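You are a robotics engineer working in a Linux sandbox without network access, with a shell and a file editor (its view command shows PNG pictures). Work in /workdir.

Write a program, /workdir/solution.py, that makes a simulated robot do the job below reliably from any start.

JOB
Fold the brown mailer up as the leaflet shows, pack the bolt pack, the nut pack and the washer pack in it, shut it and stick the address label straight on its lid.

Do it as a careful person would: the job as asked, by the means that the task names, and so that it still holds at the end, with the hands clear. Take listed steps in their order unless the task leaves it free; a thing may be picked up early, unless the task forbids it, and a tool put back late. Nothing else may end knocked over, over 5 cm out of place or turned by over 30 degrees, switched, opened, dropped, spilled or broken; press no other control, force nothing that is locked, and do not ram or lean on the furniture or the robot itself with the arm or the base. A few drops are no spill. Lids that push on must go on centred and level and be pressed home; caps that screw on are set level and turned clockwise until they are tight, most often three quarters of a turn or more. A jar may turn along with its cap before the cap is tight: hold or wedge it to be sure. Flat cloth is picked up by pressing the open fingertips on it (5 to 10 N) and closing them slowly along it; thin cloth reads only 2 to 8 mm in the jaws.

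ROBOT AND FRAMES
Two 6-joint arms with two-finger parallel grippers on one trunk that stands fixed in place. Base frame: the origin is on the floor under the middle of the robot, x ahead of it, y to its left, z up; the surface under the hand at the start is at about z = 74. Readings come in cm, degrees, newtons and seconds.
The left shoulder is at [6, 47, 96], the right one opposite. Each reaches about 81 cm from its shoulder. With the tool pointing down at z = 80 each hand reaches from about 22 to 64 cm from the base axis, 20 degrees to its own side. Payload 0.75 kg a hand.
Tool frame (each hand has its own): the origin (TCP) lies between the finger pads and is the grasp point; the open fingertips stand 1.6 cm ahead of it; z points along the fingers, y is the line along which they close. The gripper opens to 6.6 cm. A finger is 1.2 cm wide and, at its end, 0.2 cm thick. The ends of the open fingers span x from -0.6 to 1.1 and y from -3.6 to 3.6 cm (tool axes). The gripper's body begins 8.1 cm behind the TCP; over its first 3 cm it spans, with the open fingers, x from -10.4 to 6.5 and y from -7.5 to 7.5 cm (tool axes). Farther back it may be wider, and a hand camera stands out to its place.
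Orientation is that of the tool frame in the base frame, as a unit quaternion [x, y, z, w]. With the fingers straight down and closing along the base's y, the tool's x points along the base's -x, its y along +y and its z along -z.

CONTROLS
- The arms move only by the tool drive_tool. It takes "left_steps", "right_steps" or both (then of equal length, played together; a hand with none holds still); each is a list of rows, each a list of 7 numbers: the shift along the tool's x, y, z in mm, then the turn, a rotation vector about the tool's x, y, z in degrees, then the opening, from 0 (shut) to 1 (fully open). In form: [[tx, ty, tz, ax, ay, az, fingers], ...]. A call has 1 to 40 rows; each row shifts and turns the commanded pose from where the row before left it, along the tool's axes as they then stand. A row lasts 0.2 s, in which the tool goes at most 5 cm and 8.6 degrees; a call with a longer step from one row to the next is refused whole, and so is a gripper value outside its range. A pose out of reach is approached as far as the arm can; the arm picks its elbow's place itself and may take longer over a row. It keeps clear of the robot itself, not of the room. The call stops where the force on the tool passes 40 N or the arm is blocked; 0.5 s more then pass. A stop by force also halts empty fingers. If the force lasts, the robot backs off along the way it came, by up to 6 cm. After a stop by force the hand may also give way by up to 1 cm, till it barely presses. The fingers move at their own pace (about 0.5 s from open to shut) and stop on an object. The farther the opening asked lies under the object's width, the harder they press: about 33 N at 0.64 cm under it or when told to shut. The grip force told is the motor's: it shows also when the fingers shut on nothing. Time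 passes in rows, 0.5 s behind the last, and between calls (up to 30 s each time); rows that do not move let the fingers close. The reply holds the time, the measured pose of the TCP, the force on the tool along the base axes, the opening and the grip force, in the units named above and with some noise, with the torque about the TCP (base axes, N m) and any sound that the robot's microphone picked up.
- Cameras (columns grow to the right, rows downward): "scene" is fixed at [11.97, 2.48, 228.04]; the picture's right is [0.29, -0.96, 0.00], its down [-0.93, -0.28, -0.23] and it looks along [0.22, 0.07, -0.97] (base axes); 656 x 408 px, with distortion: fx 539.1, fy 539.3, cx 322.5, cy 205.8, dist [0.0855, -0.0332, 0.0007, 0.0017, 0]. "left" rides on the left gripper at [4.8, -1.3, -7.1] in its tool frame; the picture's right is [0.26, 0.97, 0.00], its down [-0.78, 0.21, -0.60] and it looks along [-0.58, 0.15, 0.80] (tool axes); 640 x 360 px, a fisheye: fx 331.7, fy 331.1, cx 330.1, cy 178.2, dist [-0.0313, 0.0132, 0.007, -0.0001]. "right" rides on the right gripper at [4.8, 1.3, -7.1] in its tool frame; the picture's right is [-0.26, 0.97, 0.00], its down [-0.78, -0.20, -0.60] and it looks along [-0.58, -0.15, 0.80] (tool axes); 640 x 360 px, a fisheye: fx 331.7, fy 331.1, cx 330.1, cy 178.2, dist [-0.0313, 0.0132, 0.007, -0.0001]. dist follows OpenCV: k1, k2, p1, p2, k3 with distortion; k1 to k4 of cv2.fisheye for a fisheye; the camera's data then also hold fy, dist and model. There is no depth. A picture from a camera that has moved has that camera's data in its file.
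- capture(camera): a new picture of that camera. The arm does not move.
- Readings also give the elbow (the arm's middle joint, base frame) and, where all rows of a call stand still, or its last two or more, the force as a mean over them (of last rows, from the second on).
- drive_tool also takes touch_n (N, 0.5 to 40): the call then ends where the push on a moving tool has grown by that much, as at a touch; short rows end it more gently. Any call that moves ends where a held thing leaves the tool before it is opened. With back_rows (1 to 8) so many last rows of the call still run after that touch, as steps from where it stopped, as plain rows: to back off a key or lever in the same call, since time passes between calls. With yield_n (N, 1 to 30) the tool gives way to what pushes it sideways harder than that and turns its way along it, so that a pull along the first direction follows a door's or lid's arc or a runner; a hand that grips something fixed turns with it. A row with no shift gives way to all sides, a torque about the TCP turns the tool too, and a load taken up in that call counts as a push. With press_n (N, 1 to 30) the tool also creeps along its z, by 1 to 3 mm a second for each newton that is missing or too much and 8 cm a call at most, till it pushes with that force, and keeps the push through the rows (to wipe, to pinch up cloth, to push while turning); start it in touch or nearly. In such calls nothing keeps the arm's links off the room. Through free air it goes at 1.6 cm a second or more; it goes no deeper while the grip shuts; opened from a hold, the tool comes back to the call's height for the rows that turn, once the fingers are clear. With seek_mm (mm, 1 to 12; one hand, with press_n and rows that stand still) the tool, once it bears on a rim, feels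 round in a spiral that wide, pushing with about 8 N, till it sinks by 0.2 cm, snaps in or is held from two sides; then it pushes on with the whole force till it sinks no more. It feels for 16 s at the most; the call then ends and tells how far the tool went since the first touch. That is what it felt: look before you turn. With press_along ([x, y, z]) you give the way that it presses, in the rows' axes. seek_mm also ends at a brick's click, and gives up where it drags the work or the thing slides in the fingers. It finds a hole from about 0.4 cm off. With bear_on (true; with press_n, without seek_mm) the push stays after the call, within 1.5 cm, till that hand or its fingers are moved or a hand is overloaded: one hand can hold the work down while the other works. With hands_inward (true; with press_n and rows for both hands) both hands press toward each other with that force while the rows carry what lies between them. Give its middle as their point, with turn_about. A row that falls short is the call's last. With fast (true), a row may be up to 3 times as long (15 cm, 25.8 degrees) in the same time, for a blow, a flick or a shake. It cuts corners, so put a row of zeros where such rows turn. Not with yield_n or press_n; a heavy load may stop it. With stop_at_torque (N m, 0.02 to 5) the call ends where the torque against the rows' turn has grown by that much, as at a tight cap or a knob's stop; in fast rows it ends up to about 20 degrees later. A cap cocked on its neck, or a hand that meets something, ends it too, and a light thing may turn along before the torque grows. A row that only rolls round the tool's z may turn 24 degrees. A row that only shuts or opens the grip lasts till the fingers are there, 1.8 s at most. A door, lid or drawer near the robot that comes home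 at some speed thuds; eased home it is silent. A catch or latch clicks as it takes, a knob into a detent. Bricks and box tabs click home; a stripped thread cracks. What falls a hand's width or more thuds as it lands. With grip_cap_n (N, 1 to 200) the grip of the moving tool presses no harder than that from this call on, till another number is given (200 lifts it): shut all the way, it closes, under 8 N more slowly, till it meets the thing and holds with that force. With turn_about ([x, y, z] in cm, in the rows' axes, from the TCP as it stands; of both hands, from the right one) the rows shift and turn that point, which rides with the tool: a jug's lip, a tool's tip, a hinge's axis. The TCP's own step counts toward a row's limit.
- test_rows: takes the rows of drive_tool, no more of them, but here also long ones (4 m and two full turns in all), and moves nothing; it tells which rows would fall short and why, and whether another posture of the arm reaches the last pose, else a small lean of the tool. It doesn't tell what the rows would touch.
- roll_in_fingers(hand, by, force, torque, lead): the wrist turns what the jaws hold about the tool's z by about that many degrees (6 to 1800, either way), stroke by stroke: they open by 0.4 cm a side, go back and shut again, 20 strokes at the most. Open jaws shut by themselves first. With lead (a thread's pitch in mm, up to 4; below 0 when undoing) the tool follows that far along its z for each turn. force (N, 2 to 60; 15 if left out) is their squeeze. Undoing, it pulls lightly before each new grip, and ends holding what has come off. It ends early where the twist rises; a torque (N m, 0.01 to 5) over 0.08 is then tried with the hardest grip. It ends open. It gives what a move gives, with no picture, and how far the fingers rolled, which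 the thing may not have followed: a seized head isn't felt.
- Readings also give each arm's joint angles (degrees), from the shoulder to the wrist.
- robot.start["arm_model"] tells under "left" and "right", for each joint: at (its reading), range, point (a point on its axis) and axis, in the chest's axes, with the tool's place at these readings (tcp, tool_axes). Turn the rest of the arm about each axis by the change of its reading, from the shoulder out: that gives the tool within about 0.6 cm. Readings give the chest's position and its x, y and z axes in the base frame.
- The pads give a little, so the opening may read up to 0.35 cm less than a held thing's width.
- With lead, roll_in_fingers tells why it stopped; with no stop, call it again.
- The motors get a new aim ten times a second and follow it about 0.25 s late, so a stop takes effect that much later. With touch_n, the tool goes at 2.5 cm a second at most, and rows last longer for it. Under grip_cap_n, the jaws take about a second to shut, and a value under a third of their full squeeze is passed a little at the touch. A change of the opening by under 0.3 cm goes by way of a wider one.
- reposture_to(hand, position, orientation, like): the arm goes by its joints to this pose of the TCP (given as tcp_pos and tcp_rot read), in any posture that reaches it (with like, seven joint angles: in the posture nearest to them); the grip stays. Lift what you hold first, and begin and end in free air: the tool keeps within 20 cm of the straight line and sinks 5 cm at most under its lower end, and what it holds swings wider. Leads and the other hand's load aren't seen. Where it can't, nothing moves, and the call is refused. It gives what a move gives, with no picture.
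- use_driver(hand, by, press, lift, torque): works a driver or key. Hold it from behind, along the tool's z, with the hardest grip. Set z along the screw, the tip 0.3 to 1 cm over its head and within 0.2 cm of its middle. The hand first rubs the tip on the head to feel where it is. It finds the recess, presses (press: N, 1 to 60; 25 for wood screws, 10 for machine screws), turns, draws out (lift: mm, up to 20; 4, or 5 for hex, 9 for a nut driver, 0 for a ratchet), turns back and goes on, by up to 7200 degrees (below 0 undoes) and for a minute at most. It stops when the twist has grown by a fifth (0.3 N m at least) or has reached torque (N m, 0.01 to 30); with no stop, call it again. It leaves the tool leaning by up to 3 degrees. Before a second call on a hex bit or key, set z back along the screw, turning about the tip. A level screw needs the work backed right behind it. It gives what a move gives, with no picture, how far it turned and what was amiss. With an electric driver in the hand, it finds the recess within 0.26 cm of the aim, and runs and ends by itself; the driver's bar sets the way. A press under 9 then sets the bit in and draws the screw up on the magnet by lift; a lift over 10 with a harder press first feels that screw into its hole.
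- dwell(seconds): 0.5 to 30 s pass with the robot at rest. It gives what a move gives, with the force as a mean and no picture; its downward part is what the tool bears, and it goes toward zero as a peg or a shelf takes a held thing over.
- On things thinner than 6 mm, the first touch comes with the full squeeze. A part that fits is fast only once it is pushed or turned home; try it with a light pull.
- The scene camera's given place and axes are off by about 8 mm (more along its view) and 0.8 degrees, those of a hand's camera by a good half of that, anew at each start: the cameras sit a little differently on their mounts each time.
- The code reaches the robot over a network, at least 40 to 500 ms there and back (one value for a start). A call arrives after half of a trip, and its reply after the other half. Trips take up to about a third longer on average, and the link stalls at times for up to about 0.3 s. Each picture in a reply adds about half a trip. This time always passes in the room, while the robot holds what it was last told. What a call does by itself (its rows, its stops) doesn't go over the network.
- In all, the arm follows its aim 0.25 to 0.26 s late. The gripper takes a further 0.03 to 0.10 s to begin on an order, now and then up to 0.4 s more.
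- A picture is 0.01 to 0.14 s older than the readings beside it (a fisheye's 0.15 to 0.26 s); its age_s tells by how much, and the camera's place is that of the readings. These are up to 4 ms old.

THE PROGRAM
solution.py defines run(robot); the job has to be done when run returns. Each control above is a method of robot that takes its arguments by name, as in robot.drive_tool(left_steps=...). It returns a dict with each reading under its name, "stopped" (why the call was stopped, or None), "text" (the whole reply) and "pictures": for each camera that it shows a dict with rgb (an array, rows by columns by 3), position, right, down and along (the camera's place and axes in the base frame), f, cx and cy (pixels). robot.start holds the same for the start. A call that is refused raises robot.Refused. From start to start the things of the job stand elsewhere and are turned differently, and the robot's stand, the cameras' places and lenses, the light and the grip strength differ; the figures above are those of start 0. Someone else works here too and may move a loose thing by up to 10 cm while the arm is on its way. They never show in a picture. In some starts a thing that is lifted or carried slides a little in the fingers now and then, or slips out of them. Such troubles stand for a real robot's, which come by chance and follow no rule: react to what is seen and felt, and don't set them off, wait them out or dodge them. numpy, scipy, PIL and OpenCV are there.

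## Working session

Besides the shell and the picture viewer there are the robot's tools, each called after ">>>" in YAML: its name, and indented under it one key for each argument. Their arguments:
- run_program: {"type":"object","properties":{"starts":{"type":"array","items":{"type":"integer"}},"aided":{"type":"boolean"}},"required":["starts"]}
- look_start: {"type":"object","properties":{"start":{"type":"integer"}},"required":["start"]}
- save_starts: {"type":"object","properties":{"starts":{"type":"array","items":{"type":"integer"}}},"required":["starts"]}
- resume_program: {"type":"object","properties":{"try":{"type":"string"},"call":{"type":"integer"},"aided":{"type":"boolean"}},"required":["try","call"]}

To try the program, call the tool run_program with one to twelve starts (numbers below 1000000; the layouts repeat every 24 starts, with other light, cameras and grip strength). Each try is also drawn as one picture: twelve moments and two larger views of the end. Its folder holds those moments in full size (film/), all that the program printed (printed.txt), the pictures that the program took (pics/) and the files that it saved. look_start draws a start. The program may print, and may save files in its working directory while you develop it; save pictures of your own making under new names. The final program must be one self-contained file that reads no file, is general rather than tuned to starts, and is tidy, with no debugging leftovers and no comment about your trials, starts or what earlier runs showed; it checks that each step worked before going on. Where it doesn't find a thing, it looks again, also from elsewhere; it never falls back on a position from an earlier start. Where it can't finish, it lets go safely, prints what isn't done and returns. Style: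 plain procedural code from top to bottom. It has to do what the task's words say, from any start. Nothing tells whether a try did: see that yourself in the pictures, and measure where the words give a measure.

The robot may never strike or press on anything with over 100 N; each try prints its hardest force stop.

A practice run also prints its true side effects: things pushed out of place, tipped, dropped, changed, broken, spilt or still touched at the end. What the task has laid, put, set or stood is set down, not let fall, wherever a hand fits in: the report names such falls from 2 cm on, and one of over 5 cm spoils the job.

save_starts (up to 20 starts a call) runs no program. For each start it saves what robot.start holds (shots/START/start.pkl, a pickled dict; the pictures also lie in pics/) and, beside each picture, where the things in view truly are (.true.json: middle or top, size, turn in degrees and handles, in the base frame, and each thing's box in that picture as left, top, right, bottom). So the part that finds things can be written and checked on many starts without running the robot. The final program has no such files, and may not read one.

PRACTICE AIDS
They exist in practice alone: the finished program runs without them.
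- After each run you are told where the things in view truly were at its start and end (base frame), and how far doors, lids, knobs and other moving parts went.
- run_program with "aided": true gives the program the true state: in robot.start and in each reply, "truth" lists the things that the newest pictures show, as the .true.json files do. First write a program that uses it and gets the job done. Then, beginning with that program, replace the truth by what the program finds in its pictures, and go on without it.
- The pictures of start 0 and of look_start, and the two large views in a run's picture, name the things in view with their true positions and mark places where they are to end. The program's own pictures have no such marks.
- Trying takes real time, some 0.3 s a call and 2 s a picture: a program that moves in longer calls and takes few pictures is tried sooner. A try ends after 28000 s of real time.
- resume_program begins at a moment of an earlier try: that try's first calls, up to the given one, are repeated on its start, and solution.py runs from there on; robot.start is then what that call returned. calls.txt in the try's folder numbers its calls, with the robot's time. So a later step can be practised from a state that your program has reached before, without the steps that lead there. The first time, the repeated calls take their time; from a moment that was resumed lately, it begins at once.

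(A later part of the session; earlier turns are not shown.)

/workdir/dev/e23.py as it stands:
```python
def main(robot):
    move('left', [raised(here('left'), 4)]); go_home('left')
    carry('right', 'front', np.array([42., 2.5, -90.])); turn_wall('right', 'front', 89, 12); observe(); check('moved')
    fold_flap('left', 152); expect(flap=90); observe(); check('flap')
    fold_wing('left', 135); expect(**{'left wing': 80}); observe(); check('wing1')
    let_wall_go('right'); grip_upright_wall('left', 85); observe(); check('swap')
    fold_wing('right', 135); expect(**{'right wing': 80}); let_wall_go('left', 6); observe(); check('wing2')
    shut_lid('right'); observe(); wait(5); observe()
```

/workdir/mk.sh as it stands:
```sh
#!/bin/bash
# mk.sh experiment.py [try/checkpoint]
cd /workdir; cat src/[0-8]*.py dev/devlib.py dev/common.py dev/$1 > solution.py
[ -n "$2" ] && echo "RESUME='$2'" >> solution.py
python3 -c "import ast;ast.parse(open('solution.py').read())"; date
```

```bash
cd /workdir && cat src/60_fold.py
```

```text
# ---------------------------------------------------------------- folding the tray

SET_TIME = 4.0                  # a crease must be held this long to take its set


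def wait(seconds):
    world['reply'] = world['robot'].dwell(seconds=seconds)


def press_down(hand, R, X, Y, force, gap=0.0, height=CARD):
    """Set the fingertips on the card and leave them pressing."""
    tip = lowest_tip(R, gap)
    poses = [backed(at(R, tip, (X, Y, height), gap), 8), at(R, tip, (X, Y, height + 0.8), gap), at(R, tip, (X, Y, CARD), gap, -force * EZ)]
    approach(hand, poses)
    move(hand, poses[1:2], 8)
    settle(hand, 0.2)
    move(hand, poses[2:], 2.5)


def here(hand, gap=None, push=NO_PUSH):
    return *chain(hand, arms[hand]['aim'])[2:], gap, push


def let_go(hand, by=8.0):
    """Take the load off the fingertips and draw them back."""
    move(hand, [raised(here(hand), 0.5), backed(raised(here(hand), 0.5), by)], 10)


def across_wall(hand, plane, slope):
    """Tool axes for jaws astride a plane through the X axis, `plane` degrees up from the front. Within that plane
    the fingers rise by `slope` toward the hand's own side."""
    return spin((90 - plane) * EX) @ pointing(hand, 0, slope, 180)


def shifted(pose, by, turn=NO_PUSH, about=NO_PUSH):
    """The pose turned about a point and shifted, all in the mailer's frame."""
    axes, origin = mailer_pose()
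    turn, about = spin(axes @ turn), origin + axes @ about
    return about + turn @ (pose[0] - about) + axes @ by, turn @ pose[1], *pose[2:]


def pinch_front_up(hand, lean):
    """With one fingertip on the floor and the other on the front wall's edge, lever the wall off the table."""
    s = SIGN[hand]
    reach = 0.65 + 5 * cosd(world['angles']['front']) + 0.15 * sind(world['angles']['front'])

    def pose(lean, z, gap, span, force=0.0):
        return at(across_wall(hand, 90 + lean, 72), np.array([0.72, -s * span / 2, TIP]), (4 * s, -4.5, z), gap, -force * EZ)

    wide = reach + 0.55
    approach(hand, [pose(-3, 6, wide, wide), pose(-3, CARD, wide, wide), pose(lean, CARD, wide, wide)])
    move(hand, [pose(-3, 1.1, wide, wide)], 6)
    settle(hand)
    move(hand, [pose(-3, 0.25, wide, wide, 15)], 2)
    move(hand, [pose(-3, 0.25, reach - 0.9, reach - 0.2, 15)], 2.5, grip_cap_n=11)
    span = finger_gap(hand)
    note('closed', hand)
    move(hand, [pose(angle, 0.25, span - 1.0, span, 15) for angle in np.linspace(-3, lean, 4)[1:]] + [pose(lean, 0.25, span - 1.0, span, 15)] * 15, 12, 41)
    note('pinched', hand)
    move(hand, [pose(lean, 0.25, 6.4, span, 8), pose(lean, 1.2, 6.4, 6.4), pose(lean, 7, 6.4, 6.4)], 8, 15, grip_cap_n=200)


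GRIPS = {'front': (42, 2.5, 2.6), 'back': (35, 6.5, 2.6)}       # the fingers' slope, X and distance from the crease


def wall_grip(hand, wall, angle, gap=0.0, force=0.0):
    """The pose in which a hand holds the front or the back wall at this angle."""
    slope, X, up = GRIPS[wall]
    toward = -1 if wall == 'front' else 1
    where = on_panel(wall, (X * SIGN[hand], toward * (5.15 + up + arms[hand].get('short', 0.0)), CARD / 2), **{wall: angle})
    return at(across_wall(hand, angle if wall == 'front' else 180 - angle, slope), fingertip(), where, gap, -force * EZ)


def turn_wall(hand, wall, angle, force=6.0):
    """Turn the gripped wall about its crease."""
    first = world['angles'][wall]
    move(hand, [wall_grip(hand, wall, a, force=force) for a in np.linspace(first, angle, 2 + int(abs(angle - first) / 10))], 8)
    world['angles'][wall] = angle


def seat_wall(hand, wall):
    """Press the crease on the table and learn from that how far from it the fingers hold the wall."""
    turn_wall(hand, wall, 85)
    note('seat', hand)
    arms[hand]['short'] += np.clip(lag(hand)[2], -0.5, 2.0)


def overfold(hand, wall, most):
    """Turn the gripped wall well past upright, let the crease take its set and bring the wall back."""
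    seat_wall(hand, wall)
    turn_wall(hand, wall, most)
    wait(SET_TIME)
    note('set', hand)
    turn_wall(hand, wall, 82)
    note('back', hand)


def grip_front_wall(hand):
    """Get the jaws astride the front wall and shut them."""
    s, first, (slope, X, up) = SIGN[hand], world['angles']['front'], GRIPS['front']
    plane = max(52, first)
    depth = min(5 - up, (5 * sind(first) - 0.65) / sind(plane))
    arms[hand]['short'] = 5 - up - depth

    def astride(angle, gap, clear):
        R, edge = across_wall(hand, plane, slope), on_panel('front', (X * s, -10.15, 0), front=angle)
        return at(R, fingertip(s * gap / 2), edge + depth * np.array([0, cosd(plane), -sind(plane)]) - clear * EY, gap)

    touching = 0.3 + depth * np.tan(np.radians(plane - first))
    before = astride(first, touching + 2.6, 1.3)
    closing = [astride(first, touching + 2.6 * k, 0.2 + 1.1 * k) for k in np.linspace(1, 0, 7)]
    closing += [astride(first + k * (plane - first), (1 - k) * touching, 0.0) for k in np.linspace(0, 1, 6)[1:]]
    approach(hand, [raised(backed(before, 4), 4), before] + [wall_grip(hand, 'front', angle) for angle in np.linspace(plane, 132, 8)])
    move(hand, [backed(before, 2)], 8)
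    settle(hand)
    move(hand, closing + closing[-1:] * 3, 4)
    world['angles']['front'] = plane
    note('gripped', hand)


def let_wall_go(hand, by=9.0):
    clear = backed(here(hand, 2.5), by)
    move(hand, [here(hand, 2.5)] * 3 + [clear, raised(clear, 2)], 9)


def level_mailer(hand, wall):
    """Slacken the grip for a moment, so that the mailer lies flat on the table again."""
    move(hand, [wall_grip(hand, wall, 90, 1.2)] * 5 + [wall_grip(hand, wall, 90)] * 4 + [wall_grip(hand, wall, 90, force=10)])


def carry(hand, wall, place):
    """Slide the mailer by the gripped wall to this place."""
    first, poses = world['place'], []
    for k in np.linspace(0, 1, 6):
        world['place'] = first + k * (place - first)
        poses.append(wall_grip(hand, wall, world['angles'][wall]))
    move(hand, poses, 6, 20)


def grip_back_wall(hand):
    """The other hand tips the blank up by its front wall, so that this one can get astride the back wall."""
    holder, lift = OTHER[hand], 4.0 * EZ - 1.0 * EY + 2.0 * SIGN[hand] * EX
    arms[hand]['short'] = 0.0
    middle = on_panel('back', (0, 5.15 + GRIPS['back'][2], CARD / 2))
    grip = shifted(wall_grip(hand, 'back', 0, FULL_GAP), NO_PUSH, 28 * EX, middle)
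    grip = shifted(grip, lift, 12 * EX, -5.15 * EY)
    poses = [shifted(grip, 9 * SIGN[hand] * EX), grip]
    approach(hand, poses + [wall_grip(hand, 'back', angle) for angle in np.linspace(60, 132, 8)])
    move(holder, [shifted(wall_grip(holder, 'front', 35), lift)], 6)
    note('tipped', holder)
    move(hand, [grip], 7)
    move(hand, [here(hand, 0.0)] * 4)
    note('astride', hand, holder)
    let_wall_go(holder, 4.5)
    note('gripped', hand, holder)
    move(hand, [raised(wall_grip(hand, 'back', 50), 2), wall_grip(hand, 'back', 60)], 6)
    world['angles'].update(back=60, front=60)
    go_home(holder)


def flatten_front(hand, most=160):
    """Press the front wall nearly flat on the floor, so that it springs back no farther than upright."""
    R, first = pointing(hand, 55, 60, 180), world['angles']['front']

    def pose(angle, clear=0.0, force=0.0):
        return at(R, fingertip(), on_panel('front', (SIGN[hand] * 2.0, -9.2, -0.4 - clear), front=angle), 0.0,
                  force * np.array([0, sind(angle), cosd(angle)]))

    start = shifted(pose(first), -2.2 * EY)
    arc = [pose(angle, force=np.interp(angle, [120, 150], [3, 12])) for angle in np.r_[first:most:15, most]]
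    approach(hand, [raised(start, 5), start] + arc)
    move(hand, [start], 8)
    settle(hand, 0.2)
    move(hand, arc, 5)
    wait(SET_TIME)
    note('flat', hand, OTHER[hand])
    move(hand, [pose(angle) for angle in np.arange(most, 79, -16)] + [pose(80, 0.6), raised(pose(80, 1.0), 5)], 7)


def fold_ear(hand, wall, most):
    """Push one ear round, past square, with the shut fingers."""
    name, s, toward = '%s %s ear' % (hand, wall), SIGN[hand], -1 if wall == 'front' else 1

    def pose(angle, clear=0.0, force=0.0):
        share = np.clip(angle / 145, 0, 1)
        R = pointing(hand, 5 - 12 * share, 56, -60) if wall == 'front' else pointing(hand, 10, 47, -100)
        where = on_panel(name, (s * 12.0, toward * 6.5, -0.35 - clear), **{name: angle})
        normal = folded({**world['angles'], name: angle})[name][0][:, 2]
        return at(R, fingertip(), where, 0.0, force * normal)

    first = world['angles'][name]
    poses = [raised(shifted(pose(first, 1.2), (s * EX + toward * EY) * 2), 4), pose(first, 1.2)] + [pose(angle, force=2) for angle in np.r_[first:most:15, most]]
    approach(hand, poses)
    move(hand, poses[1:2], 8)
    settle(hand, 0.2)
    move(hand, poses[2:], 5)
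    wait(SET_TIME)
    note(name, hand)
    move(hand, [pose(angle) for angle in np.arange(most, 69, -15)] + [pose(70, 0.5), backed(pose(70, 0.5), 4), raised(backed(pose(70, 0.5), 7), 3)], 9)


def raise_side(hand, wall):
    """The other hand tilts the mailer by the wall that it holds; this one reaches under a side and pushes it upright."""
    holder, s, name = OTHER[hand], SIGN[hand], hand + ' outer'
    R = pointing(hand, 45, 34, 180)

    def pose(angle, clear=0.0, force=0.0):
        return at(R, fingertip(), on_panel(name, (s * 13.0, -2.8, -0.4 - clear), **{name: angle}), 0.0,
                  force * np.array([-s * sind(angle), 0, cosd(angle)]))

    under = at(R, fingertip(), (s * 14.0, -3.6, 1.2), 0.0)
    outside = shifted(under, -3.9 * EY)
    arc = [pose(angle, force=2) for angle in (35, 50, 65, 80, 94)]
    approach(hand, [raised(outside, 5), outside, under] + arc)
    move(hand, [outside], 8)
    move(holder, [shifted(wall_grip(holder, wall, 90), NO_PUSH, -9 * s * EY, -8.58 * s * EX)], 6, 10)
    note('lifted', holder)
    move(hand, [under], 6)
    play({hand: plan(hand, arc[:1], 3), holder: plan(holder, [wall_grip(holder, wall, 90, force=12)], 5, 10)})
    note('lowered', holder, hand)
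    move(hand, arc[1:], 5)
    wait(SET_TIME)
    note('raised', hand)
    move(hand, [pose(70), pose(50), pose(45, 0.5), backed(pose(45, 0.5), 8)], 8)


def roll_side(hand):
    """Roll a side's inner half over the ears, pinch the two halves together and press the tab into its slot."""
    s, holder = SIGN[hand], OTHER[hand]

    def pose(X, z, elevation, gap, force=0.0):
        """The outer fingertip is at X and z, or as far out from there as the wall's top keeps a finger that leans in."""
        R = spin(np.interp(elevation, [30, 80], [0, 33]) * EX) @ pointing(hand, 0, elevation, -90)
        return at(R, fingertip(-s * gap / 2), (s * (X + (5.2 - z) * max(0.0, -cosd(elevation))), -0.5, z), gap, -force * EZ)

    def rolled(top, inner, force):
        spot = on_panel(hand + ' inner', (s * 16.9, 0, 0), **{hand + ' outer': 90, hand + ' top': top, hand + ' inner': inner})
        across, up = 8.73 - s * spot[0], spot[2] - 2.8
        return pose(8.73, 2.8, np.degrees(np.arctan2(across, up * 1.1)), np.hypot(across, up), force)

    first = pose(*np.abs(on_panel(hand + ' outer', (13.6 * s, 0, -1.3))[::2]), 32, 0.0)
    over = [pose(11.8, 4.4, 32, 1.5), pose(12.3, 3.5, 31, 6.0), pose(10.6, 3.1, 31, 6.0), pose(9.2, 2.9, 33, 5.5), rolled(60, 10, 2),
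            rolled(88, 10, 3), rolled(97, 25, 3), rolled(97, 42, 2)]
    low = [pose(8.85, 2.3, 92, 3.1), pose(8.85, 1.3, 90, 3.3)]
    closing = [pose(8.73, 1.3, 90 - 2 * (2.8 - gap), gap) for gap in np.arange(2.8, 0.5, -0.3)]
    beside = shifted(first, -8.5 * EY + 0.5 * EZ)
    approach(hand, [raised(beside, 4), beside, first] + over + low)
    move(hand, [beside, first], 7)
    move(hand, over, 4, 20)
    note('rolled', hand)
    move(hand, low, 3, 20)
    note('low', hand)
    move(hand, closing + [(*closing[-1][:2], 0.0, NO_PUSH)] * 2, 3)
    note('pinched', hand, holder)
    check('pinched_' + hand)
    move(hand, [(*pose(8.73, 1.0, 90, 1.0)[:2], 0.0, -10 * EZ)] * 3, 3, grip_cap_n=6)
    note('pressed', hand, holder)
    move(hand, [pose(9.2, 1.5, 90, 2.2)] * 2 + [pose(9.3, 9, 90, 2.2)], 6, grip_cap_n=200)
    note('free', hand)


def grip_upright_wall(hand, angle=89):
    """Take the standing front wall from above."""
    arms[hand]['short'] = 0.0
    grip = wall_grip(hand, 'front', angle, 3.5)
    approach(hand, [raised(backed(grip, 5), 3), grip])
    move(hand, [raised(backed(grip, 2.5), 1.5), grip], 7)
    settle(hand, 0.2)
    move(hand, [here(hand, 0.0)] * 3 + [wall_grip(hand, 'front', angle, force=12)])
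    note('holding', hand)
```

```bash
cd /workdir && cat src/00_head.py src/10_arm.py src/20_cam.py
```

```text
"""Fold the brown mailer, pack the three packs, shut it and label it.

Lengths are in cm and angles in degrees. The mailer's frame has its origin on the table under the middle
of the mailer's floor, X to the mailer's right, Y toward its lid and Z up.
"""
import re

import cv2
import numpy as np
from scipy.ndimage import distance_transform_edt, map_coordinates
from scipy.spatial.transform import Rotation

HANDS = ('left', 'right')
SIGN = {'left': -1, 'right': 1}
OTHER = {'left': 'right', 'right': 'left'}
JOINTS = [0, 1, 3, 4, 5, 6]
EX, EY, EZ = np.eye(3)
FULL_GAP = 6.6
TIP = 1.7                       # fingertips ahead of the TCP
TIP_X = 0.22                    # middle of a fingertip along the tool's x
FRICTION = np.array([0.14, 0.62, 0.34, 0.06, 0.04, 0.22])     # dead band of each joint
GIVE = np.array([1.0, 0.25, 0.22, 1.5, 0.5, 3.0])             # of each joint per N m of load
SAG = np.array([0.0, 0.17, 0.155, 1.2, 0.4, 0.0])             # of each joint per N m of the arm's weight

world = {}                      # the robot, its last reply and what is known of the things
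arms = {}                       # for each hand: its model, its calibration and its commanded pose


class GiveUp(Exception):
    """A step could not be done."""


# ---------------------------------------------------------------- geometry

def unit(v):
    v = np.asarray(v, float)
    return v / np.linalg.norm(v)


def spin(vector):
    """Rotation matrix of a rotation vector in degrees."""
    return cv2.Rodrigues(np.radians(np.asarray(vector, float)))[0]


def spin_of(matrix):
    return np.degrees(Rotation.from_matrix(matrix).as_rotvec())


def frame(z, y):
    """Axes with this z and with y as near as may be to the one given."""
    z = unit(z)
    y = unit(y - z * (np.asarray(y, float) @ z))
    return np.column_stack([np.cross(y, z), y, z])


def wrap(angle, period=360.0):
    return (angle + period / 2) % period - period / 2


def sind(angle):
    return np.sin(np.radians(angle))


def cosd(angle):
    return np.cos(np.radians(angle))


def robust_fit(misses, x, spread, scales, centre=None, weight=1.0):
    """Gauss-Newton on misses(x), discounting those beyond each scale in turn; x is held near centre by spread."""
    x = np.array(x, float)
    spread = np.asarray(spread, float)
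    centre = x.copy() if centre is None else centre
    steps = np.minimum(0.05 * spread, 0.03)
    for scale in scales:
        now = misses(x)
        J = np.column_stack([(misses(x + step * unit_step) - now) / step for step, unit_step in zip(steps, np.eye(len(x)))])
        change = np.zeros(len(x))
        for _ in range(3):
            weights = weight / scale ** 2 / (1 + ((now + J @ change) / scale) ** 2)
            normal = J.T @ (J * weights[:, None]) + np.diag(spread ** -2.0)
            change = -np.linalg.solve(normal, J.T @ (weights * now) + (x - centre) / spread ** 2)
        x += change
    return x


# ---------------------------------------------------------------- arms

def chain(hand, q):
    """Joint points, joint axes, TCP and tool axes at the joint angles q."""
    arm = arms[hand]
    turn, shift = np.eye(3), np.zeros(3)
    points, axes = [], []
    for point, axis, angle in zip(arm['points'], arm['axes'], q - arm['at']):
        points.append(turn @ point + shift)
        axes.append(turn @ axis)
        step = spin(axis * angle)
        shift = turn @ (point - step @ point) + shift
        turn = turn @ step
    return np.array(points), np.array(axes), turn @ arm['tcp'] + shift, turn @ arm['tool']


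def solve(hand, p, R, q):
    """The joint angles near q that give this pose, or None."""
    q = np.array(q, float)
    for _ in range(60):
        points, axes, now_p, now_R = chain(hand, q)
        error = np.r_[p - now_p, 20 * np.radians(spin_of(R @ now_R.T))]
        if np.linalg.norm(error) < 0.003:
            limits = arms[hand]['limits']
            read = q - arms[hand]['offsets']
            inside = np.all(read > limits[:, 0] + 2) and np.all(read < limits[:, 1] - 2)
            return q if inside and read[2] > 24 else None
        J = np.vstack([np.cross(axes, now_p - points).T, 20 * axes.T])
        step = np.degrees(np.linalg.solve(J.T @ J + 0.05 * np.eye(6), J.T @ error))
        q += step * min(1.0, 20 / (np.abs(step).max() + 1e-9))
    return None


def sag(hand, q):
    """How far each joint hangs past its command under the arm's own weight."""
    points, axes, p, R = chain(hand, q)
    masses = ((0.4 * points[1] + 0.6 * points[2], 0.8, 2), (0.5 * (points[2] + points[4]), 0.75, 3),
              (0.6 * points[4] + 0.4 * p - 1.2 * R[:, 0], 0.75, 6))
    torque = np.zeros(6)
    for centre, mass, count in masses:
        torque[:count] += np.sum(np.cross(centre - points[:count], -0.098 * mass * EZ) * axes[:count], axis=1)
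    return SAG * torque


def read_joints(hand):
    """The joint readings, refined by the finer reading of the TCP."""
    reply = world['reply']
    q = np.array(reply[hand + '_joint angles'], float)[JOINTS]
    points, axes, p, _ = chain(hand, q)
    J = np.radians(np.cross(axes, p - points).T)
    return q + J.T @ np.linalg.solve(J @ J.T + 0.01 * np.eye(3), np.array(reply[hand + '_tcp_pos']) - p)


def joints(hand):
    return read_joints(hand) + arms[hand]['offsets']


def tool_pose(hand):
    """Where the tool truly is."""
    return chain(hand, joints(hand))[2:]


def finger_gap(hand):
    return world['reply'][hand + '_finger_gap']


def set_up_arms(robot):
    world.clear()
    world.update(robot=robot, reply=robot.start, table=74.0)
    chest = np.array(robot.start['chest position'], float)
    chest_axes = np.array(robot.start['chest axes'], float)
    for hand in HANDS:
        model = robot.start['arm_model'][hand]
        axes = np.array(model['axis'], float)[JOINTS] @ chest_axes
        arms[hand] = dict(points=np.array(model['point'], float)[JOINTS] @ chest_axes + chest,
                          axes=axes / np.linalg.norm(axes, axis=1, keepdims=True),
                          at=np.array(model['at'], float)[JOINTS], limits=np.array(model['range'], float)[JOINTS],
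                          tcp=np.array(model['tcp'], float) @ chest_axes + chest,
                          tool=Rotation.from_matrix((np.array(model['tool_axes']) @ chest_axes).T).as_matrix(),
                          offsets=np.zeros(6), mount=np.zeros(6), bias=np.zeros(6), lead=np.zeros(6), opening=1.0,
                          push=np.zeros(3))
        arms[hand]['aim'] = read_joints(hand)
    for hand in HANDS:
        reposture(hand, joints(hand))


def reposture(hand, q):
    """Swing the arm straight through its joints' angles to q."""
    arm = arms[hand]
    lead = np.clip(12 * (q - joints(hand)) * FRICTION, -FRICTION, FRICTION)
    arm.update(command=chain(hand, q - arm['offsets'] + lead - sag(hand, q))[2:], aim=q, bias=np.zeros(6), lead=lead, push=np.zeros(3))
    return anchor([hand])


def anchor(hands):
    """Send the arms to the commanded poses that are on record, so that the record is exact."""
    hands = list(hands)
    for _ in range(8):
        hand = hands.pop(0)
        p, R = arms[hand]['command']
        like = np.insert(arms[hand]['aim'] - arms[hand]['offsets'], 2, 0.0)
        world['reply'] = world['robot'].reposture_to(hand=hand, position=p.tolist(), orientation=Rotation.from_matrix(R).as_quat().tolist(),
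                                                     like=like.tolist())
        if 'left the tool' in (world['reply']['stopped'] or ''):
            hands = [hand, OTHER[hand]]
        elif world['reply']['stopped'] or not hands:
            break
    return take_stock()


def take_stock():
    """After a move that was cut short, guess the commanded poses from the readings. Returns what cut it short."""
    reply = world['reply']
    short = [hand for hand in HANDS if reply['stopped'] or hand + ' hand out of reach' in reply['text']]
    for hand in short:
        q = read_joints(hand)
        arms[hand].update(command=chain(hand, q - sag(hand, q))[2:], aim=joints(hand), lead=np.zeros(6), bias=np.zeros(6),
                          push=np.zeros(3))
    return reply['stopped'] or ('the %s hand fell short' % short[0] if short else None)


def give(hand, q, push):
    """How far past q each joint must be sent for the fingertips to push with this force."""
    points, axes, p, R = chain(hand, q)
    return GIVE * (np.cross(axes, p + TIP * R[:, 2] - points) @ push) / 100


def rows_for(hand, route):
    """Rows that take the hand through these (true joint angles, opening, push), allowing for sag and friction,
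    and the arm's record after each of them."""
    arm = arms[hand]
    rows, states = [], []
    for q, opening, push in route:
        change = q - arm['aim']
        arm['lead'] = np.clip(arm['lead'] + 12 * change * FRICTION, -FRICTION, FRICTION)
        goal_p, goal_R = chain(hand, q - arm['offsets'] + arm['lead'] + arm['bias'] + give(hand, q, push) - sag(hand, q))[2:]
        p, R = arm['command']
        shift, turn = R.T @ (goal_p - p), spin_of(R.T @ goal_R)
        shift *= min(1.0, 4.9 / (np.linalg.norm(shift) + 1e-9))
        turn *= min(1.0, 8.4 / (np.linalg.norm(turn) + 1e-9))
        rows.append([*(10 * shift).tolist(), *turn.tolist(), float(np.clip(opening, 0, 1))])
        arm.update(command=(p + R @ shift, R @ spin(turn)), aim=q, opening=opening, push=push)
        states.append(dict(arm))
    return rows, states


def play(routes, **options):
    """Play a route for one hand or for both. Returns why it was stopped, or None.

    Card that loses touch with a finger ends a call too; the route then goes on, and the caller checks the grip."""
    length = max(len(route) for route in routes.values())
    routes = {hand: route + route[-1:] * (length - len(route)) for hand, route in routes.items()}
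    done = 0
    while done < length:
        played = {hand: rows_for(hand, route[done:done + 40]) for hand, route in routes.items()}
        world['reply'] = world['robot'].drive_tool(**{hand + '_steps': rows for hand, (rows, _) in played.items()}, **options)
        lost = re.search(r'in row (\d+).*left the tool', world['reply']['text'])
        count = int(lost[1]) if lost else 40
        if lost:
            for hand, (_, states) in played.items():
                arms[hand].update(states[min(count, len(states)) - 1])
        trouble = anchor(HANDS) if lost else take_stock()
        if trouble:
            return trouble
        done += count
    return None


def plan(hand, poses, speed=12.0, turn_speed=35.0, start=None):
    """A route along straight lines through the poses (TCP, axes, gap or None, push), at cm/s and degrees/s."""
    q, opening, push = start or standing(hand)
    route = []
    for goal_p, goal_R, gap, goal_push in poses:
        p, R = chain(hand, q)[2:]
        turn = spin_of(R.T @ goal_R)
        first_opening, goal_opening = opening, opening if gap is None else gap / FULL_GAP
        first_push = push
        count = int(np.ceil(max(np.linalg.norm(goal_p - p) / speed, np.linalg.norm(turn) / turn_speed,
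                                np.linalg.norm(goal_push - push) / 20, 0.1) / 0.2 - 0.01))
        for k in np.arange(1, count + 1) / count:
            last, q = q, solve(hand, p + k * (goal_p - p), R @ spin(k * turn), q)
            if q is None or np.abs(q - last).max() > 45:
                raise GiveUp('the %s hand cannot reach %s' % (hand, np.round(goal_p, 1)))
            opening, push = first_opening + k * (goal_opening - first_opening), first_push + k * (goal_push - first_push)
            route.append((q, opening, push))
    return route


def standing(hand):
    return arms[hand]['aim'], arms[hand]['opening'], arms[hand]['push']


def move(hand, poses, speed=12.0, turn_speed=35.0, **options):
    return play({hand: plan(hand, poses, speed, turn_speed)}, **options)


def lag(hand):
    """How far the TCP lies from where it was sent."""
    return tool_pose(hand)[0] - chain(hand, arms[hand]['aim'])[2]


def settle(hand, tolerance=0.12, tries=3):
    """In free air, trim the command until the hand stands where it was sent."""
    arm = arms[hand]
    for _ in range(tries):
        if np.linalg.norm(lag(hand)) < tolerance:
            return
        error = arm['aim'] - joints(hand)
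        lead = np.clip(arm['lead'] + 12 * error * FRICTION, -FRICTION, FRICTION)
        arm['bias'] = np.clip(arm['bias'] + np.where(lead * arm['lead'] > 0, 0.8, 0.4) * error, -2, 2)
        arm['lead'] = lead
        play({hand: [standing(hand)] * 2})


# ---------------------------------------------------------------- cameras

def look(camera):
    """A new picture, with the arm's readings if the camera rides on a hand."""
    picture = dict(world['robot'].capture(camera=camera)['pictures'][camera], camera=camera)
    if camera in HANDS:
        picture['q'] = read_joints(camera)
    return picture


def camera_pose(picture, offsets=None, mount=None):
    """The camera's true place and axes."""
    p = np.array(picture['position'], float)
    R = Rotation.from_matrix(np.column_stack([picture['right'], picture['down'], picture['along']])).as_matrix()
    camera = picture['camera']
    if mount is None:
        mount = arms[camera]['mount'] if camera in HANDS else world.get('scene mount', np.zeros(6))
    p, R = p + R @ mount[:3], R @ spin(mount[3:])
    if camera in HANDS:
        offsets = arms[camera]['offsets'] if offsets is None else offsets
        read_p, read_R = chain(camera, picture['q'])[2:]
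        true_p, true_R = chain(camera, picture['q'] + offsets)[2:]
        turn = true_R @ read_R.T
        p, R = true_p + turn @ (p - read_p), turn @ R
    return p, R


def to_pixels(picture, local):
    """Pixels of points given in the camera's axes."""
    d = picture['dist']
    x, y, z = local[..., 0], local[..., 1], local[..., 2]
    if picture['model'] == 'fisheye':
        r = np.hypot(x, y) + 1e-9
        t = np.minimum(np.arctan2(r, z), 1.5)
        k = t * (1 + t ** 2 * (d[0] + t ** 2 * (d[1] + t ** 2 * (d[2] + t ** 2 * d[3])))) / r
        u, v = x * k, y * k
    else:
        x, y = x / np.maximum(z, 1.0), y / np.maximum(z, 1.0)
        r2 = np.minimum(x * x + y * y, 1.2)
        k = 1 + r2 * (d[0] + r2 * (d[1] + r2 * d[4]))
        u = x * k + 2 * d[2] * x * y + d[3] * (r2 + 2 * x * x)
        v = y * k + d[2] * (r2 + 2 * y * y) + 2 * d[3] * x * y
    return np.stack([u * picture['f'] + picture['cx'], v * picture['fy'] + picture['cy']], axis=-1)


def project(picture, points):
    p, R = camera_pose(picture)
    return to_pixels(picture, (np.asarray(points, float) - p) @ R)


def to_rays(picture, pixels):
    """Unit rays through pixels, in the camera's axes."""
    K = np.array([[picture['f'], 0, picture['cx']], [0, picture['fy'], picture['cy']], [0, 0, 1]])
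    undistort = cv2.fisheye.undistortPoints if picture['model'] == 'fisheye' else cv2.undistortPoints
    flat = undistort(np.asarray(pixels, float).reshape(-1, 1, 2), K, np.array(picture['dist'], float)).reshape(-1, 2)
    rays = np.c_[flat, np.ones(len(flat))]
    return rays / np.linalg.norm(rays, axis=1, keepdims=True)


def on_plane(pose, rays, height):
    """Where a camera's rays meet the level plane at this height."""
    along = rays @ pose[1].T
    return pose[0] + along * ((height - pose[0][2]) / np.minimum(along[:, 2], -0.05))[:, None]
```

```bash
cd /workdir && cat src/40_model.py src/50_travel.py
```

```text
# ---------------------------------------------------------------- the mailer as hinged panels

def panel_table():
    """Each panel: its parent, a point on its crease, the crease's axis and its corners in the flat blank."""
    def both(half):
        return half + [(-x, y) for x, y in half[::-1]]

    table = {'floor': (None, (0, 0), (0, 0), both([(8.58, -5.15), (8.58, 5.15)])),
             'front': ('floor', (0, -5.15), (-1, 0), both([(8.25, -10.15), (8.25, -5.15)])),
             'back': ('floor', (0, 5.15), (1, 0), both([(8.25, 5.15), (8.25, 10.15)])),
             'lid': ('back', (0, 10.15), (1, 0), both([(7.5, 10.15), (7.5, 20.15)])),
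             'flap': ('lid', (0, 20.15), (1, 0), both([(7.07, 20.15), (7.07, 22.7), (6.85, 23.4), (6.4, 24.0), (5.8, 24.37), (5.1, 24.5)]))}
    ear = [(8.25, 5.45), (12.55, 5.45), (12.92, 5.9), (12.92, 8.4), (10.5, 9.8), (8.25, 9.97)]
    wing = [(7.47, 10.25), (8.2, 10.45), (8.9, 10.87), (9.7, 11.6), (10.6, 12.9), (11.25, 14.0), (11.6, 14.85), (11.6, 18.13), (7.47, 19.47)]
    for side, s in (('left', -1), ('right', 1)):
        for name, parent, crease, corners in (
                (' front ear', 'front', 8.24, [(x, -y) for x, y in ear]), (' back ear', 'back', 8.24, ear), (' wing', 'lid', 7.47, wing),
                (' outer', 'floor', 8.58, [(8.58, -5.32), (13.58, -5.32), (13.58, 5.32), (8.58, 5.32)]),
                (' top', side + ' outer', 13.58, [(13.58, -4.92), (14.26, -4.92), (14.26, 4.92), (13.58, 4.92)]),
                (' inner', side + ' top', 14.26, [(14.26, -4.88), (19.05, -4.62), (19.05, 4.62), (14.26, 4.88)])):
            table[side + name] = (parent, (s * crease, 0), (0, -s), [(s * x, y) for x, y in corners])
    panels = {}
    for name, (parent, point, axis, corners) in table.items():
        corners = np.array(corners, float)
        along = np.roll(corners, -1, axis=0) - corners
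        out = np.c_[along[:, 1], -along[:, 0]] / np.linalg.norm(along, axis=1, keepdims=True)
        out *= np.sign(out[0] @ (corners[0] - corners.mean(axis=0)))
        panels[name] = dict(parent=parent, point=np.r_[point, CARD / 2], axis=np.r_[axis, 0.0], corners=corners, out=out,
                            reach=np.sum(out * corners, axis=1))
    return panels


PANELS = panel_table()
CREASES = list(PANELS)[1:]


def folded(angles):
    """For each panel, the turn and shift from the flat blank to the mailer's frame."""
    frames = {'floor': (np.eye(3), np.zeros(3))}
    for name in CREASES:
        panel = PANELS[name]
        R, p = frames[panel['parent']]
        turn = spin(angles[name] * panel['axis'])
        frames[name] = (R @ turn, p + R @ (panel['point'] - turn @ panel['point']))
    return frames


def on_panel(name, point, **changes):
    """Where a point of the flat blank lies in the mailer's frame, with some creases at other angles."""
    R, p = folded({**world['angles'], **changes})[name]
    return R @ np.asarray(point, float) + p


def mailer_pose(place=None):
    place = world['place'] if place is None else place
    return spin(place[2] * EZ), np.array([place[0], place[1], world['table']])


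def panel_distances(points, angles=None):
    """How far each point of the base frame lies from each panel."""
    R, p = mailer_pose()
    points = (points - p) @ R
    distances = {}
    for name, (R, p) in folded(angles or world['angles']).items():
        flat = (points - p) @ R
        beside = np.maximum(np.max(flat[:, :2] @ PANELS[name]['out'].T - PANELS[name]['reach'], axis=1), 0)
        distances[name] = np.hypot(beside, flat[:, 2] - CARD / 2) - CARD / 2
    return distances


# ---------------------------------------------------------------- room for the arms

FINGER_BALLS = np.array([(x, (inner + outer) / 2, z, (outer - inner) / 2) for z, low, high, inner, outer in (
    (1.5, -0.15, 0.6, 0.0, 0.3), (0.9, -0.3, 0.6, 0.05, 0.55), (0.1, -0.45, 0.6, 0.1, 0.85), (-0.9, -0.7, 0.65, 0.2, 1.3),
    (-2.1, -0.95, 0.7, 0.3, 1.75), (-3.7, -1.4, 0.8, 0.45, 2.3), (-5.3, -1.65, 1.45, 0.6, 2.5), (-6.8, -0.9, 0.9, 0.6, 2.5))
    for x in (low, (low + high) / 2, high)])
BODY_BALLS = np.array([(x, y, -8.7, 1.4) for x in (-0.7, 0.7) for y in np.linspace(-6.1, 6.1, 8)]
                      + [(x, y, -10.7, 2.5) for x in (-1.4, 0.3) for y in (-1.2, 1.2)]
                      + [(-5.5, 0, -11.5, 2.5), (-8.1, 0, -11.5, 2.5), (0, 0, -15, 3.8), (0, 0, -18, 4), (0, 0, -21, 4)])
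TIP_BALLS = np.r_[0:12, len(FINGER_BALLS):len(FINGER_BALLS) + 12]


def arm_balls(hand, q, gap):
    """Balls that fill the fingers, the gripper and the forearm: their middles and radii."""
    points, _, p, R = chain(hand, q)
    finger = FINGER_BALLS + [0, gap / 2, 0, 0]
    balls = np.vstack([finger, finger * [1, -1, 1, 1], BODY_BALLS, [(5.2, 1.3 * SIGN[hand], -8.4, 1.7), (3.2, 0, -9.5, 1.5)]])
    forearm = np.linspace(points[4], points[2], 8)[1:]
    return np.vstack([balls[:, :3] @ R.T + p, forearm]), np.r_[balls[:, 3], np.full(len(forearm), 3.8)]


def room(hand, q, gap, tips=True, angles=None, other=None):
    """The least distance of an arm from the things round it, and which thing that is."""
    centres, radii = arm_balls(hand, q, gap)
    other_centres, other_radii = arm_balls(OTHER[hand], *(other or (arms[OTHER[hand]]['aim'], arms[OTHER[hand]]['opening'] * FULL_GAP)))
    distances = panel_distances(centres, angles)
    distances['table'] = centres[:, 2] - world['table']
    for name, (middle, yaw, half) in world['obstacles'].items():
        distances[name] = np.linalg.norm(np.maximum(np.abs((centres - middle) @ spin(yaw * EZ)) - half, 0), axis=1)
    if not tips:
        for values in distances.values():
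            values[TIP_BALLS] = 99
    distances['other arm'] = np.min(np.linalg.norm(centres[:, None] - other_centres, axis=2) - other_radii, axis=1)
    return min((np.min(values - radii), name) for name, values in distances.items())


# ---------------------------------------------------------------- travel through free air

NO_PUSH = np.zeros(3)


def postures(hand, p, R):
    """All sets of joint angles, elbow up, that give this pose."""
    wrist = p - 20 * R[:, 2]
    out = wrist - arms[hand]['points'][0]
    q = np.array([SIGN[hand] * np.degrees(np.arctan2(out[1], out[0])), 20.0, 90.0, 0, 0, 0])
    for _ in range(8):
        points, axes, _, straight = chain(hand, q)
        J = np.cross(axes[:3], points[4] - points[:3]).T
        q[:3] += np.clip(np.degrees(np.linalg.solve(J.T @ J + np.eye(3), J.T @ (wrist - points[4]))), -25, 25)
    basis = frame(np.cross(axes[3], axes[4]), axes[4])
    turn = basis.T @ R @ straight.T @ basis
    roll, bend = np.degrees(np.arctan2(turn[1, 0], -turn[2, 0])), np.degrees(np.arccos(np.clip(turn[0, 0], -1, 1)))
    twist = np.degrees(np.arctan2(turn[0, 1], turn[0, 2])) * np.sign(axes[5] @ axes[3])
    found = [solve(hand, p, R, np.r_[q[:3], wrap(roll + flip), sign * bend, wrap(twist + flip)]) for flip, sign in ((0, 1), (180, -1))]
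    return [q for q in found if q is not None]


def home(hand):
    return np.array([25.0, -5, 95, 0, 85, 0]) + arms[hand]['offsets']


def swing_room(hand, first, last, gap):
    """The least room along a swing of the joints, less at its ends than is asked in its middle."""
    travel = np.abs(last - first) @ [1.0, 1.0, 0.9, 0.5, 0.5, 0.25]
    shares = np.linspace(0, 1, int(travel / 2.5) + 3)[1:-1]
    least = 99
    for k in shares[np.argsort(np.abs(shares - 0.5))]:
        least = min(least, room(hand, first + k * (last - first), gap)[0] + max(0.0, 1.7 - 0.15 * travel * min(k, 1 - k)))
        if least < 0:
            break
    return least


def way_to(hand, goal, gap):
    """Postures through which the arm swings to the goal with room to spare."""
    start = arms[hand]['aim']
    up, back = np.array([0, -16, 4, 0, 0, 0]), np.array([-18, -22, 14, 0, 0, 0])
    ways = [[], [(start + goal) / 2 + up], [start + up, goal + up], [start + back, goal + back], [start + up, goal + back],
            [start + back, goal + up], [start + 2 * up, goal + 2 * up], [start + up, home(hand), goal + up],
            [start + back, home(hand), goal + back]]
    dice = np.random.default_rng(0)
    ways += [[end + dice.normal(size=6) * [12, 8, 10, 12, 12, 12] + up for end in (start, goal)] for _ in range(25)]
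    for way in ways:
        if all(swing_room(hand, a, b, gap) > 2.0 for a, b in zip([start] + way, way + [goal])):
            return way + [goal]
    return None


def swing_to(hand, goal, gap=None):
    """Swing the arm to these joint angles, round whatever is in the way. Returns whether there was a way."""
    gap = arms[hand]['opening'] * FULL_GAP if gap is None else gap
    way = way_to(hand, goal, max(gap, arms[hand]['opening'] * FULL_GAP))
    if way is None:
        return False
    if abs(gap - arms[hand]['opening'] * FULL_GAP) > 0.01:
        play({hand: [(arms[hand]['aim'], gap / FULL_GAP, NO_PUSH)]})
    for q in way:
        stopped = reposture(hand, q)
        if stopped:
            raise GiveUp('the %s arm was stopped on its way: %s' % (hand, stopped))
    return True


def fit_postures(hand, poses):
    """The postures at the first pose from which the hand can follow the other poses, the best first."""
    rated = []
    for q in postures(hand, *poses[0][:2]):
        try:
            route = np.array([q] + [step[0] for step in plan(hand, poses[1:], 15, 40, start=(q, 1.0, NO_PUSH))])
        except GiveUp:
            continue
        rated.append((np.abs(q - arms[hand]['aim']).max() + 0.5 * abs(q[3]) + 10 * max(0, 20 - np.abs(route[:, 4]).min()), q))
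    return [q for _, q in sorted(rated, key=lambda pair: pair[0])]


def approach(hand, poses):
    """Travel to the first of these poses, in a posture from which the others can be reached."""
    for q in fit_postures(hand, poses):
        if swing_to(hand, q, poses[0][2]):
            return
    raise GiveUp('the %s hand finds no way to %s' % (hand, np.round(poses[0][0], 1)))


def go_home(hand):
    if not swing_to(hand, home(hand)):
        raise GiveUp('the %s arm finds no way back' % hand)


def at(R, point, where, gap=None, push=NO_PUSH):
    """The pose in which a point of the tool lies at `where`; the axes, place and push are in the mailer's frame."""
    turn, origin = mailer_pose()
    return origin + turn @ (np.asarray(where, float) - R @ point), turn @ R, gap, turn @ np.asarray(push, float)


def where_is(hand, point):
    """Where a point of the tool is, in the mailer's frame."""
    (p, R), (turn, origin) = tool_pose(hand), mailer_pose()
    return (p + R @ point - origin) @ turn


def fingertip(y=0.0):
    return np.array([TIP_X, y, TIP])


def backed(pose, by, gap=None):
    """The pose drawn back along the fingers."""
    return pose[0] - by * pose[1][:, 2], pose[1], pose[2] if gap is None else gap, NO_PUSH


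def raised(pose, by, gap=None):
    return pose[0] + by * EZ, pose[1], pose[2] if gap is None else gap, NO_PUSH


def pointing(hand, azimuth, elevation, roll):
    """Tool axes in the mailer's frame. The hand comes in from its own side, `azimuth` round toward the front and
    `elevation` above the table. At roll 0 its camera is on top; at roll 90 it is on the side of the lid."""
    z = -np.array([SIGN[hand] * cosd(azimuth) * cosd(elevation), -sind(azimuth) * cosd(elevation), sind(elevation)])
    level = np.array([-sind(azimuth) * SIGN[hand], -cosd(azimuth), 0]) * SIGN[hand]
    return frame(z, -level) @ spin(SIGN[hand] * roll * EZ)


def lowest_tip(R, gap):
    """The corner of the fingertips that touches the table first."""
    corners = np.array([(x, s * (gap / 2 + 0.1), TIP) for x in (-0.28, 0.72) for s in (-1, 1)])
    heights = corners @ R[2]
    return corners[heights < heights.min() + 0.08].mean(axis=0)
```

```bash
cd /workdir && cat dev/devlib.py dev/common.py dev/o.sh; ./mk.sh e23.py 041_start20/tray
```

```text
# ================================================================ development only
import pickle, sys, time, os, traceback
np.set_printoptions(precision=2, suppress=True, linewidth=200)
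OUT = open('out.txt', 'w', buffering=1) if 'runs' in os.getcwd() else sys.stdout
def say(*a): print(*a, file=OUT)
class Proxy:
    def __init__(s, robot, n=0):
        s.robot = robot; s.start = robot.start; s.Refused = robot.Refused; s.n = n
        s.log = [dict(name='start', k={}, r=robot.start, n=n)]; s.truth = robot.start.get('truth')
    def __getattr__(s, name):
        def f(**k):
            r = getattr(s.robot, name)(**k); s.n += 1
            s.log.append(dict(name=name, k=k, r=r, n=s.n, aim={h: arms[h].get('aim') for h in arms}, cal={h: (arms[h]['offsets'], arms[h]['mount']) for h in arms},
                              world={a: b for a, b in world.items() if a not in ('robot', 'reply')}))
            if r.get('truth'): s.truth = r['truth']
            extra = [l for l in r['text'].split('\n') if 'out of reach' in l or not l.startswith(('clock', 'left', 'right', 'chest', 'taken', 'stops so far'))]
            if extra: say('   >>', s.n, extra)
            if r.get('stopped') and 'left the tool' not in r['text'] and not world.get('tolerate'): world['reply'] = r; note('STOP', *HANDS); raise GiveUp('force stop')
            return r
        return f
def check(name):
    pickle.dump((world['robot'].n, arms, {k: v for k, v in world.items() if k != 'robot'}), open(name + '.ck', 'wb'))
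    say('CHECK', name, 'call', world['robot'].n, 't', world['reply']['clock'])
def thing(n):
    for t in world['robot'].truth or []:
        if t['name'] == n: return t
LONG = {'front': 'front wall', 'back': 'back wall', 'lid': 'lid', 'flap': 'tuck flap'}
for _s in HANDS: LONG.update({_s + ' ' + a: _s + ' ' + b for a, b in (('front ear', 'front ear'), ('back ear', 'back ear'), ('wing', 'lid wing'), ('outer', 'outer wall'), ('top', 'wall top'), ('inner', 'inner wall'))})
def true_angles(truth=None):
    T = {t['name']: t for t in truth or world['robot'].truth or []}
    return {k: T['brown mailer ' + v]['now'] for k, v in LONG.items() if 'now' in T.get('brown mailer ' + v, {})}
def angles():
    A = true_angles()
    return ' '.join(''.join(w[0] for w in LONG[k].split()) + '=%.0f' % A[k] for k in LONG if k in A)
def true_place(truth=None):
    T = {t['name']: t for t in truth or world['robot'].truth or []}
    t = T['brown mailer']; x = np.array([t['centre'][0], t['centre'][1], t['yaw']], float)
    if t['tilt'] > 1: return x
    rows = [(np.array(T[n]['pivot'][:2]), np.array(v)) for n, v in (('brown mailer front wall', (0, -5.15)), ('brown mailer back wall', (0, 5.15)),
            ('brown mailer left outer wall', (-8.58, 0)), ('brown mailer right outer wall', (8.58, 0))) if n in T and 'pivot' in T[n]]
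    return robust_fit(lambda y: np.concatenate([spin(y[2] * EZ)[:2, :2] @ v + y[:2] - p for p, v in rows] + [(y - x) * [1, 1, .1]]), x, [1, 1, 1], [.2, .2])
def near(h):
    if 'place' not in world: return ''
    c, r = arm_balls(h, joints(h), finger_gap(h)); n = 2 * len(FINGER_BALLS)
    d = min((float((v - r)[n:].min()), k) for k, v in panel_distances(c, {**world['angles'], **true_angles()}).items())
    return ' BODY %s %.1f' % d[::-1] if d[0] < 0.6 else ''
def note(tag, *hands):
    t = thing('brown mailer')
    s = ' '.join('%s lag%s F%s g%.2f%s' % (h[0], lag(h).round(1), np.round(world['reply'][h + '_ft_force']).astype(int), finger_gap(h), near(h)) for h in hands)
    say(world['robot'].n, 't%.0f' % world['reply']['clock'], tag, s, '|', (t['centre'], t['yaw'], t['tilt']) if t else '', angles())
def run(robot):
    if RESUME:
        n, a, w = pickle.load(open('/workdir/runs/' + RESUME + '.ck', 'rb'))
        px = Proxy(robot, n); arms.update(a); world.update(w); world['robot'] = px
    else:
        px = Proxy(robot)
    try: main(px)
    except Exception: say(traceback.format_exc()); print(traceback.format_exc()[-300:])
    finally: pickle.dump(px.log, open('log.pkl', 'wb'))
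RESUME = None
DOWN = frame(-EZ, EY)
def mp(x, y, z):
    R, p = mailer_pose(); return R @ np.array([x, y, z], float) + p
def views(h, centre):
    s = 1 if h == 'left' else -1
    out = []
    for roll, tilt, side, dist in ((-20, 10, 0, 27), (40, 5, 22, 26), (95, 25, -10, 30), (115, 30, 5, 26), (30, 15, -28, 27)):
        arm_dir = unit(np.r_[centre[:2] - [6, 47 * s], 0])
        across = np.cross(EZ, arm_dir)
        R = spin(arm_dir * side * s) @ spin(-across * tilt) @ frame(-EZ, spin(s * (roll - 50) * EZ) @ across * 1.0)
        al = R @ [-.58, .15 * s, .8]
        eye = centre - al * dist; p = eye - R @ [4.8, -1.3 * s, -7.1]
        q = solve(h, p, R, [50, 30, 80, 0, 60, 0])
        if q is not None and p[2] > 82: out.append(q)
    return out
def calib(robot):
    set_up_arms(robot)
    world.update(place=true_place(), angles=dict.fromkeys(CREASES, 0.0), obstacles={'trunk': (np.array([-10., 0, 60]), 0, np.array([26.5, 60, 23.5]))})
    world['true0'] = true_place()
    for h in HANDS: go_home(h)
    pics = []
    for h in HANDS:
        for q in views(h, mp(0, 4, 0)):
            if swing_to(h, q, FULL_GAP): pics.append(look(h))
            else: say('no way', h, q)
        go_home(h)
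    t = time.time()
    place, shares = calibrate(pics, world['place'] + [1, -1, 1])
    say(place, world['place'], world['table'], np.array(shares), time.time() - t, [(arms[h]['offsets'], arms[h]['mount']) for h in HANDS])
    world['place'] = place; world['true0'] = true_place()
def camto(h, eye, target, up):
    s = 1 if h == 'right' else -1
    Rc = Rotation.from_matrix(np.column_stack([[-.26*s,.97,0],[-.78,-.2*s,-.6],[-.58,-.15*s,.8]])).as_matrix()
    R = frame(np.array(target, float) - eye, np.array(up, float)) @ Rc.T
    return (np.array(eye) - R @ [4.8, 1.3 * s, -7.1], R, None, np.zeros(3))
def sync():
    """shift the calibrated place by how far the truth moved; take the true angles"""
    t = true_place()
    if 'frame' not in world: world['frame'] = world['place'] - world['true0']
    world['place'] = t + world['frame']
    world['angles'].update(true_angles())
def report(h, poses, tag='', angles=None):
    """least room of the body along the poses"""
    qs = fit_postures(h, poses)
    if not qs: say(tag, h, 'UNREACHABLE'); return
    route = plan(h, poses[1:], start=(qs[0], poses[0][2] / FULL_GAP, NO_PUSH))
    r = min((*room(h, q, o * FULL_GAP, False, angles), k) for k, (q, o, _) in enumerate(route))
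    Q = np.array([q for q, _, _ in route])
    say(tag, h, 'room %.1f %s at %d/%d' % (*r, len(route)), Q.min(0).round(), Q.max(0).round())
def observe():
    world['obstacles']['feeder'] = (np.array([54.9, -29.7, 77.75]), -93, np.array([6, 6.5, 3.75]))
    sync(); note('observed')
def shift_to(hand, x):
    move(hand, [here(hand, None, -5 * EZ)])
    p, R, _, _ = here(hand); d = np.array([x - world['place'][0], 0, 0])
    move(hand, [(p + d, R, None, -5 * EZ)], 4)
    if DRY: world['place'] = world['place'] + d
DRY = False
def expect(**k): pass
_approach = approach
def approach(hand, poses):
    try: _approach(hand, poses)
    except GiveUp:
        for k, p in enumerate(poses):
            say('  pose', k, [(q.round().astype(int), room(hand, q, p[2] or 0)) for q in postures(hand, *p[:2])])
            if k > 3: break
        say('  fit', fit_postures(hand, poses)); raise
#!/bin/bash
# o.sh run [first last]
sed 's/ [a-z]*=-\?0\b//g' /workdir/runs/$1*/out.txt | sed -n "${2:-1},${3:-\$}p" | cut -c1-${W:-220}
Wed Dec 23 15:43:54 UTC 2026
```

>>> resume_program:
  try: "041_start20"
  call: 183
  aided: true

```text
start 20: the program ran to its end; ended at 492 s after 70 calls; force stops 0; side effects: none; picture: runs/045_start20/film.png
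truly, at the start (base frame, cm): brown mailer middle [40.9, -0.7, 74.1], turned -88.0 degrees; bolt pack middle [57.6, 14.9, 75.0], turned 19.0 degrees; brown mailer inside top [41.3, -0.7, 74.3], turned -88.0 degrees; nut pack middle [45.2, 23.0, 74.9], turned 88.0 degrees; washer pack middle [64.6, 41.4, 74.9], turned 117.0 degrees; address label middle [50.4, -29.4, 81.5], turned -93.0 degrees; brown mailer right front ear middle [33.7, -11.4, 74.1], turned to -0.0 degrees (shut 90.0, open 0.0); brown mailer front wall middle [33.3, -0.9, 74.1], turned to 0.0 degrees (shut 90.0, open 0.0); brown mailer left front ear middle [33.1, 9.5, 74.1], turned to -0.0 degrees (shut 90.0, open 0.0); brown mailer right outer wall middle [41.2, -11.8, 74.1], turned to -0.0 degrees (shut 90.0, open 0.0); brown mailer left inner wall middle [40.4, 16.0, 74.1], turned to 0.0 degrees (shut 90.0, open 0.0); brown mailer left wall top middle [40.5, 13.2, 74.1], turned to -0.0 degrees (shut 90.0, open 0.0); brown mailer right wall top middle [41.3, -14.6, 74.1], turned to -0.0 degrees (shut 90.0, open 0.0); brown mailer left outer wall middle [40.6, 10.4, 74.1], turned to -0.0 degrees (shut 90.0, open 0.0); brown mailer right inner wall middle [41.3, -17.4, 74.1], turned to 0.0 degrees (shut 90.0, open 0.0); brown mailer right back ear middle [48.7, -11.0, 74.1], turned to 0.0 degrees (shut 90.0, open 0.0)
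truly, at the end (base frame, cm): brown mailer middle [37.1, 3.1, 74.1], turned -131.0 degrees; bolt pack middle [57.7, 18.6, 75.0], turned -1.0 degrees; brown mailer inside top [37.4, 2.8, 74.3], turned -131.0 degrees; nut pack middle [49.1, 25.9, 74.9], turned 66.0 degrees; washer pack middle [64.6, 41.4, 74.9], turned 117.0 degrees; address label middle [50.4, -29.4, 81.5], turned -93.0 degrees; brown mailer tuck flap middle [38.9, 1.5, 89.4], turned to 79.4 degrees (shut 90.0, open 0.0); brown mailer front wall middle [33.2, 6.5, 76.6], turned to 89.1 degrees (shut 90.0, open 0.0); brown mailer lid middle [40.7, 0.0, 84.1], turned to 1.1 degrees (shut 90.0, open 0.0); brown mailer right wall top middle [31.6, -3.1, 79.1], turned to 94.0 degrees (shut 90.0, open 0.0); brown mailer right inner wall middle [31.9, -2.9, 76.7], turned to 85.1 degrees (shut 90.0, open 0.0); brown mailer right lid wing middle [34.0, -5.4, 84.2], turned to 57.8 degrees (shut 90.0, open 0.0); brown mailer left wall top middle [42.5, 9.3, 79.1], turned to 93.4 degrees (shut 90.0, open 0.0); brown mailer left front ear middle [40.3, 11.3, 76.5], turned to 89.4 degrees (shut 90.0, open 0.0); brown mailer right outer wall middle [31.4, -3.4, 76.7], turned to 89.5 degrees (shut 90.0, open 0.0); brown mailer left lid wing middle [44.4, 7.0, 84.2], turned to 80.5 degrees (shut 90.0, open 0.0)
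truly, parts that move: brown mailer right front ear turns from 90 (shut) to 0 (open) degrees: -0 at the start, -0 to 89.4 on the way, 89.4 at the end; brown mailer front wall turns from 90 (shut) to 0 (open) degrees: 0 at the start, 0 to 89.6 on the way, 89.1 at the end; brown mailer left front ear turns from 90 (shut) to 0 (open) degrees: -0 at the start, -0 to 89.4 on the way, 89.4 at the end; brown mailer right outer wall turns from 90 (shut) to 0 (open) degrees: -0 at the start, -0 to 89.5 on the way, 89.5 at the end; brown mailer left inner wall turns from 90 (shut) to 0 (open) degrees: 0 at the start, 0 to 98 on the way, 85.8 at the end; brown mailer left wall top turns from 90 (shut) to 0 (open) degrees: -0 at the start, -0 to 93.6 on the way, 93.4 at the end; brown mailer right wall top turns from 90 (shut) to 0 (open) degrees: -0 at the start, -0 to 94.4 on the way, 94 at the end; brown mailer left outer wall turns from 90 (shut) to 0 (open) degrees: -0 at the start, -0 to 89.6 on the way, 89.4 at the end
```

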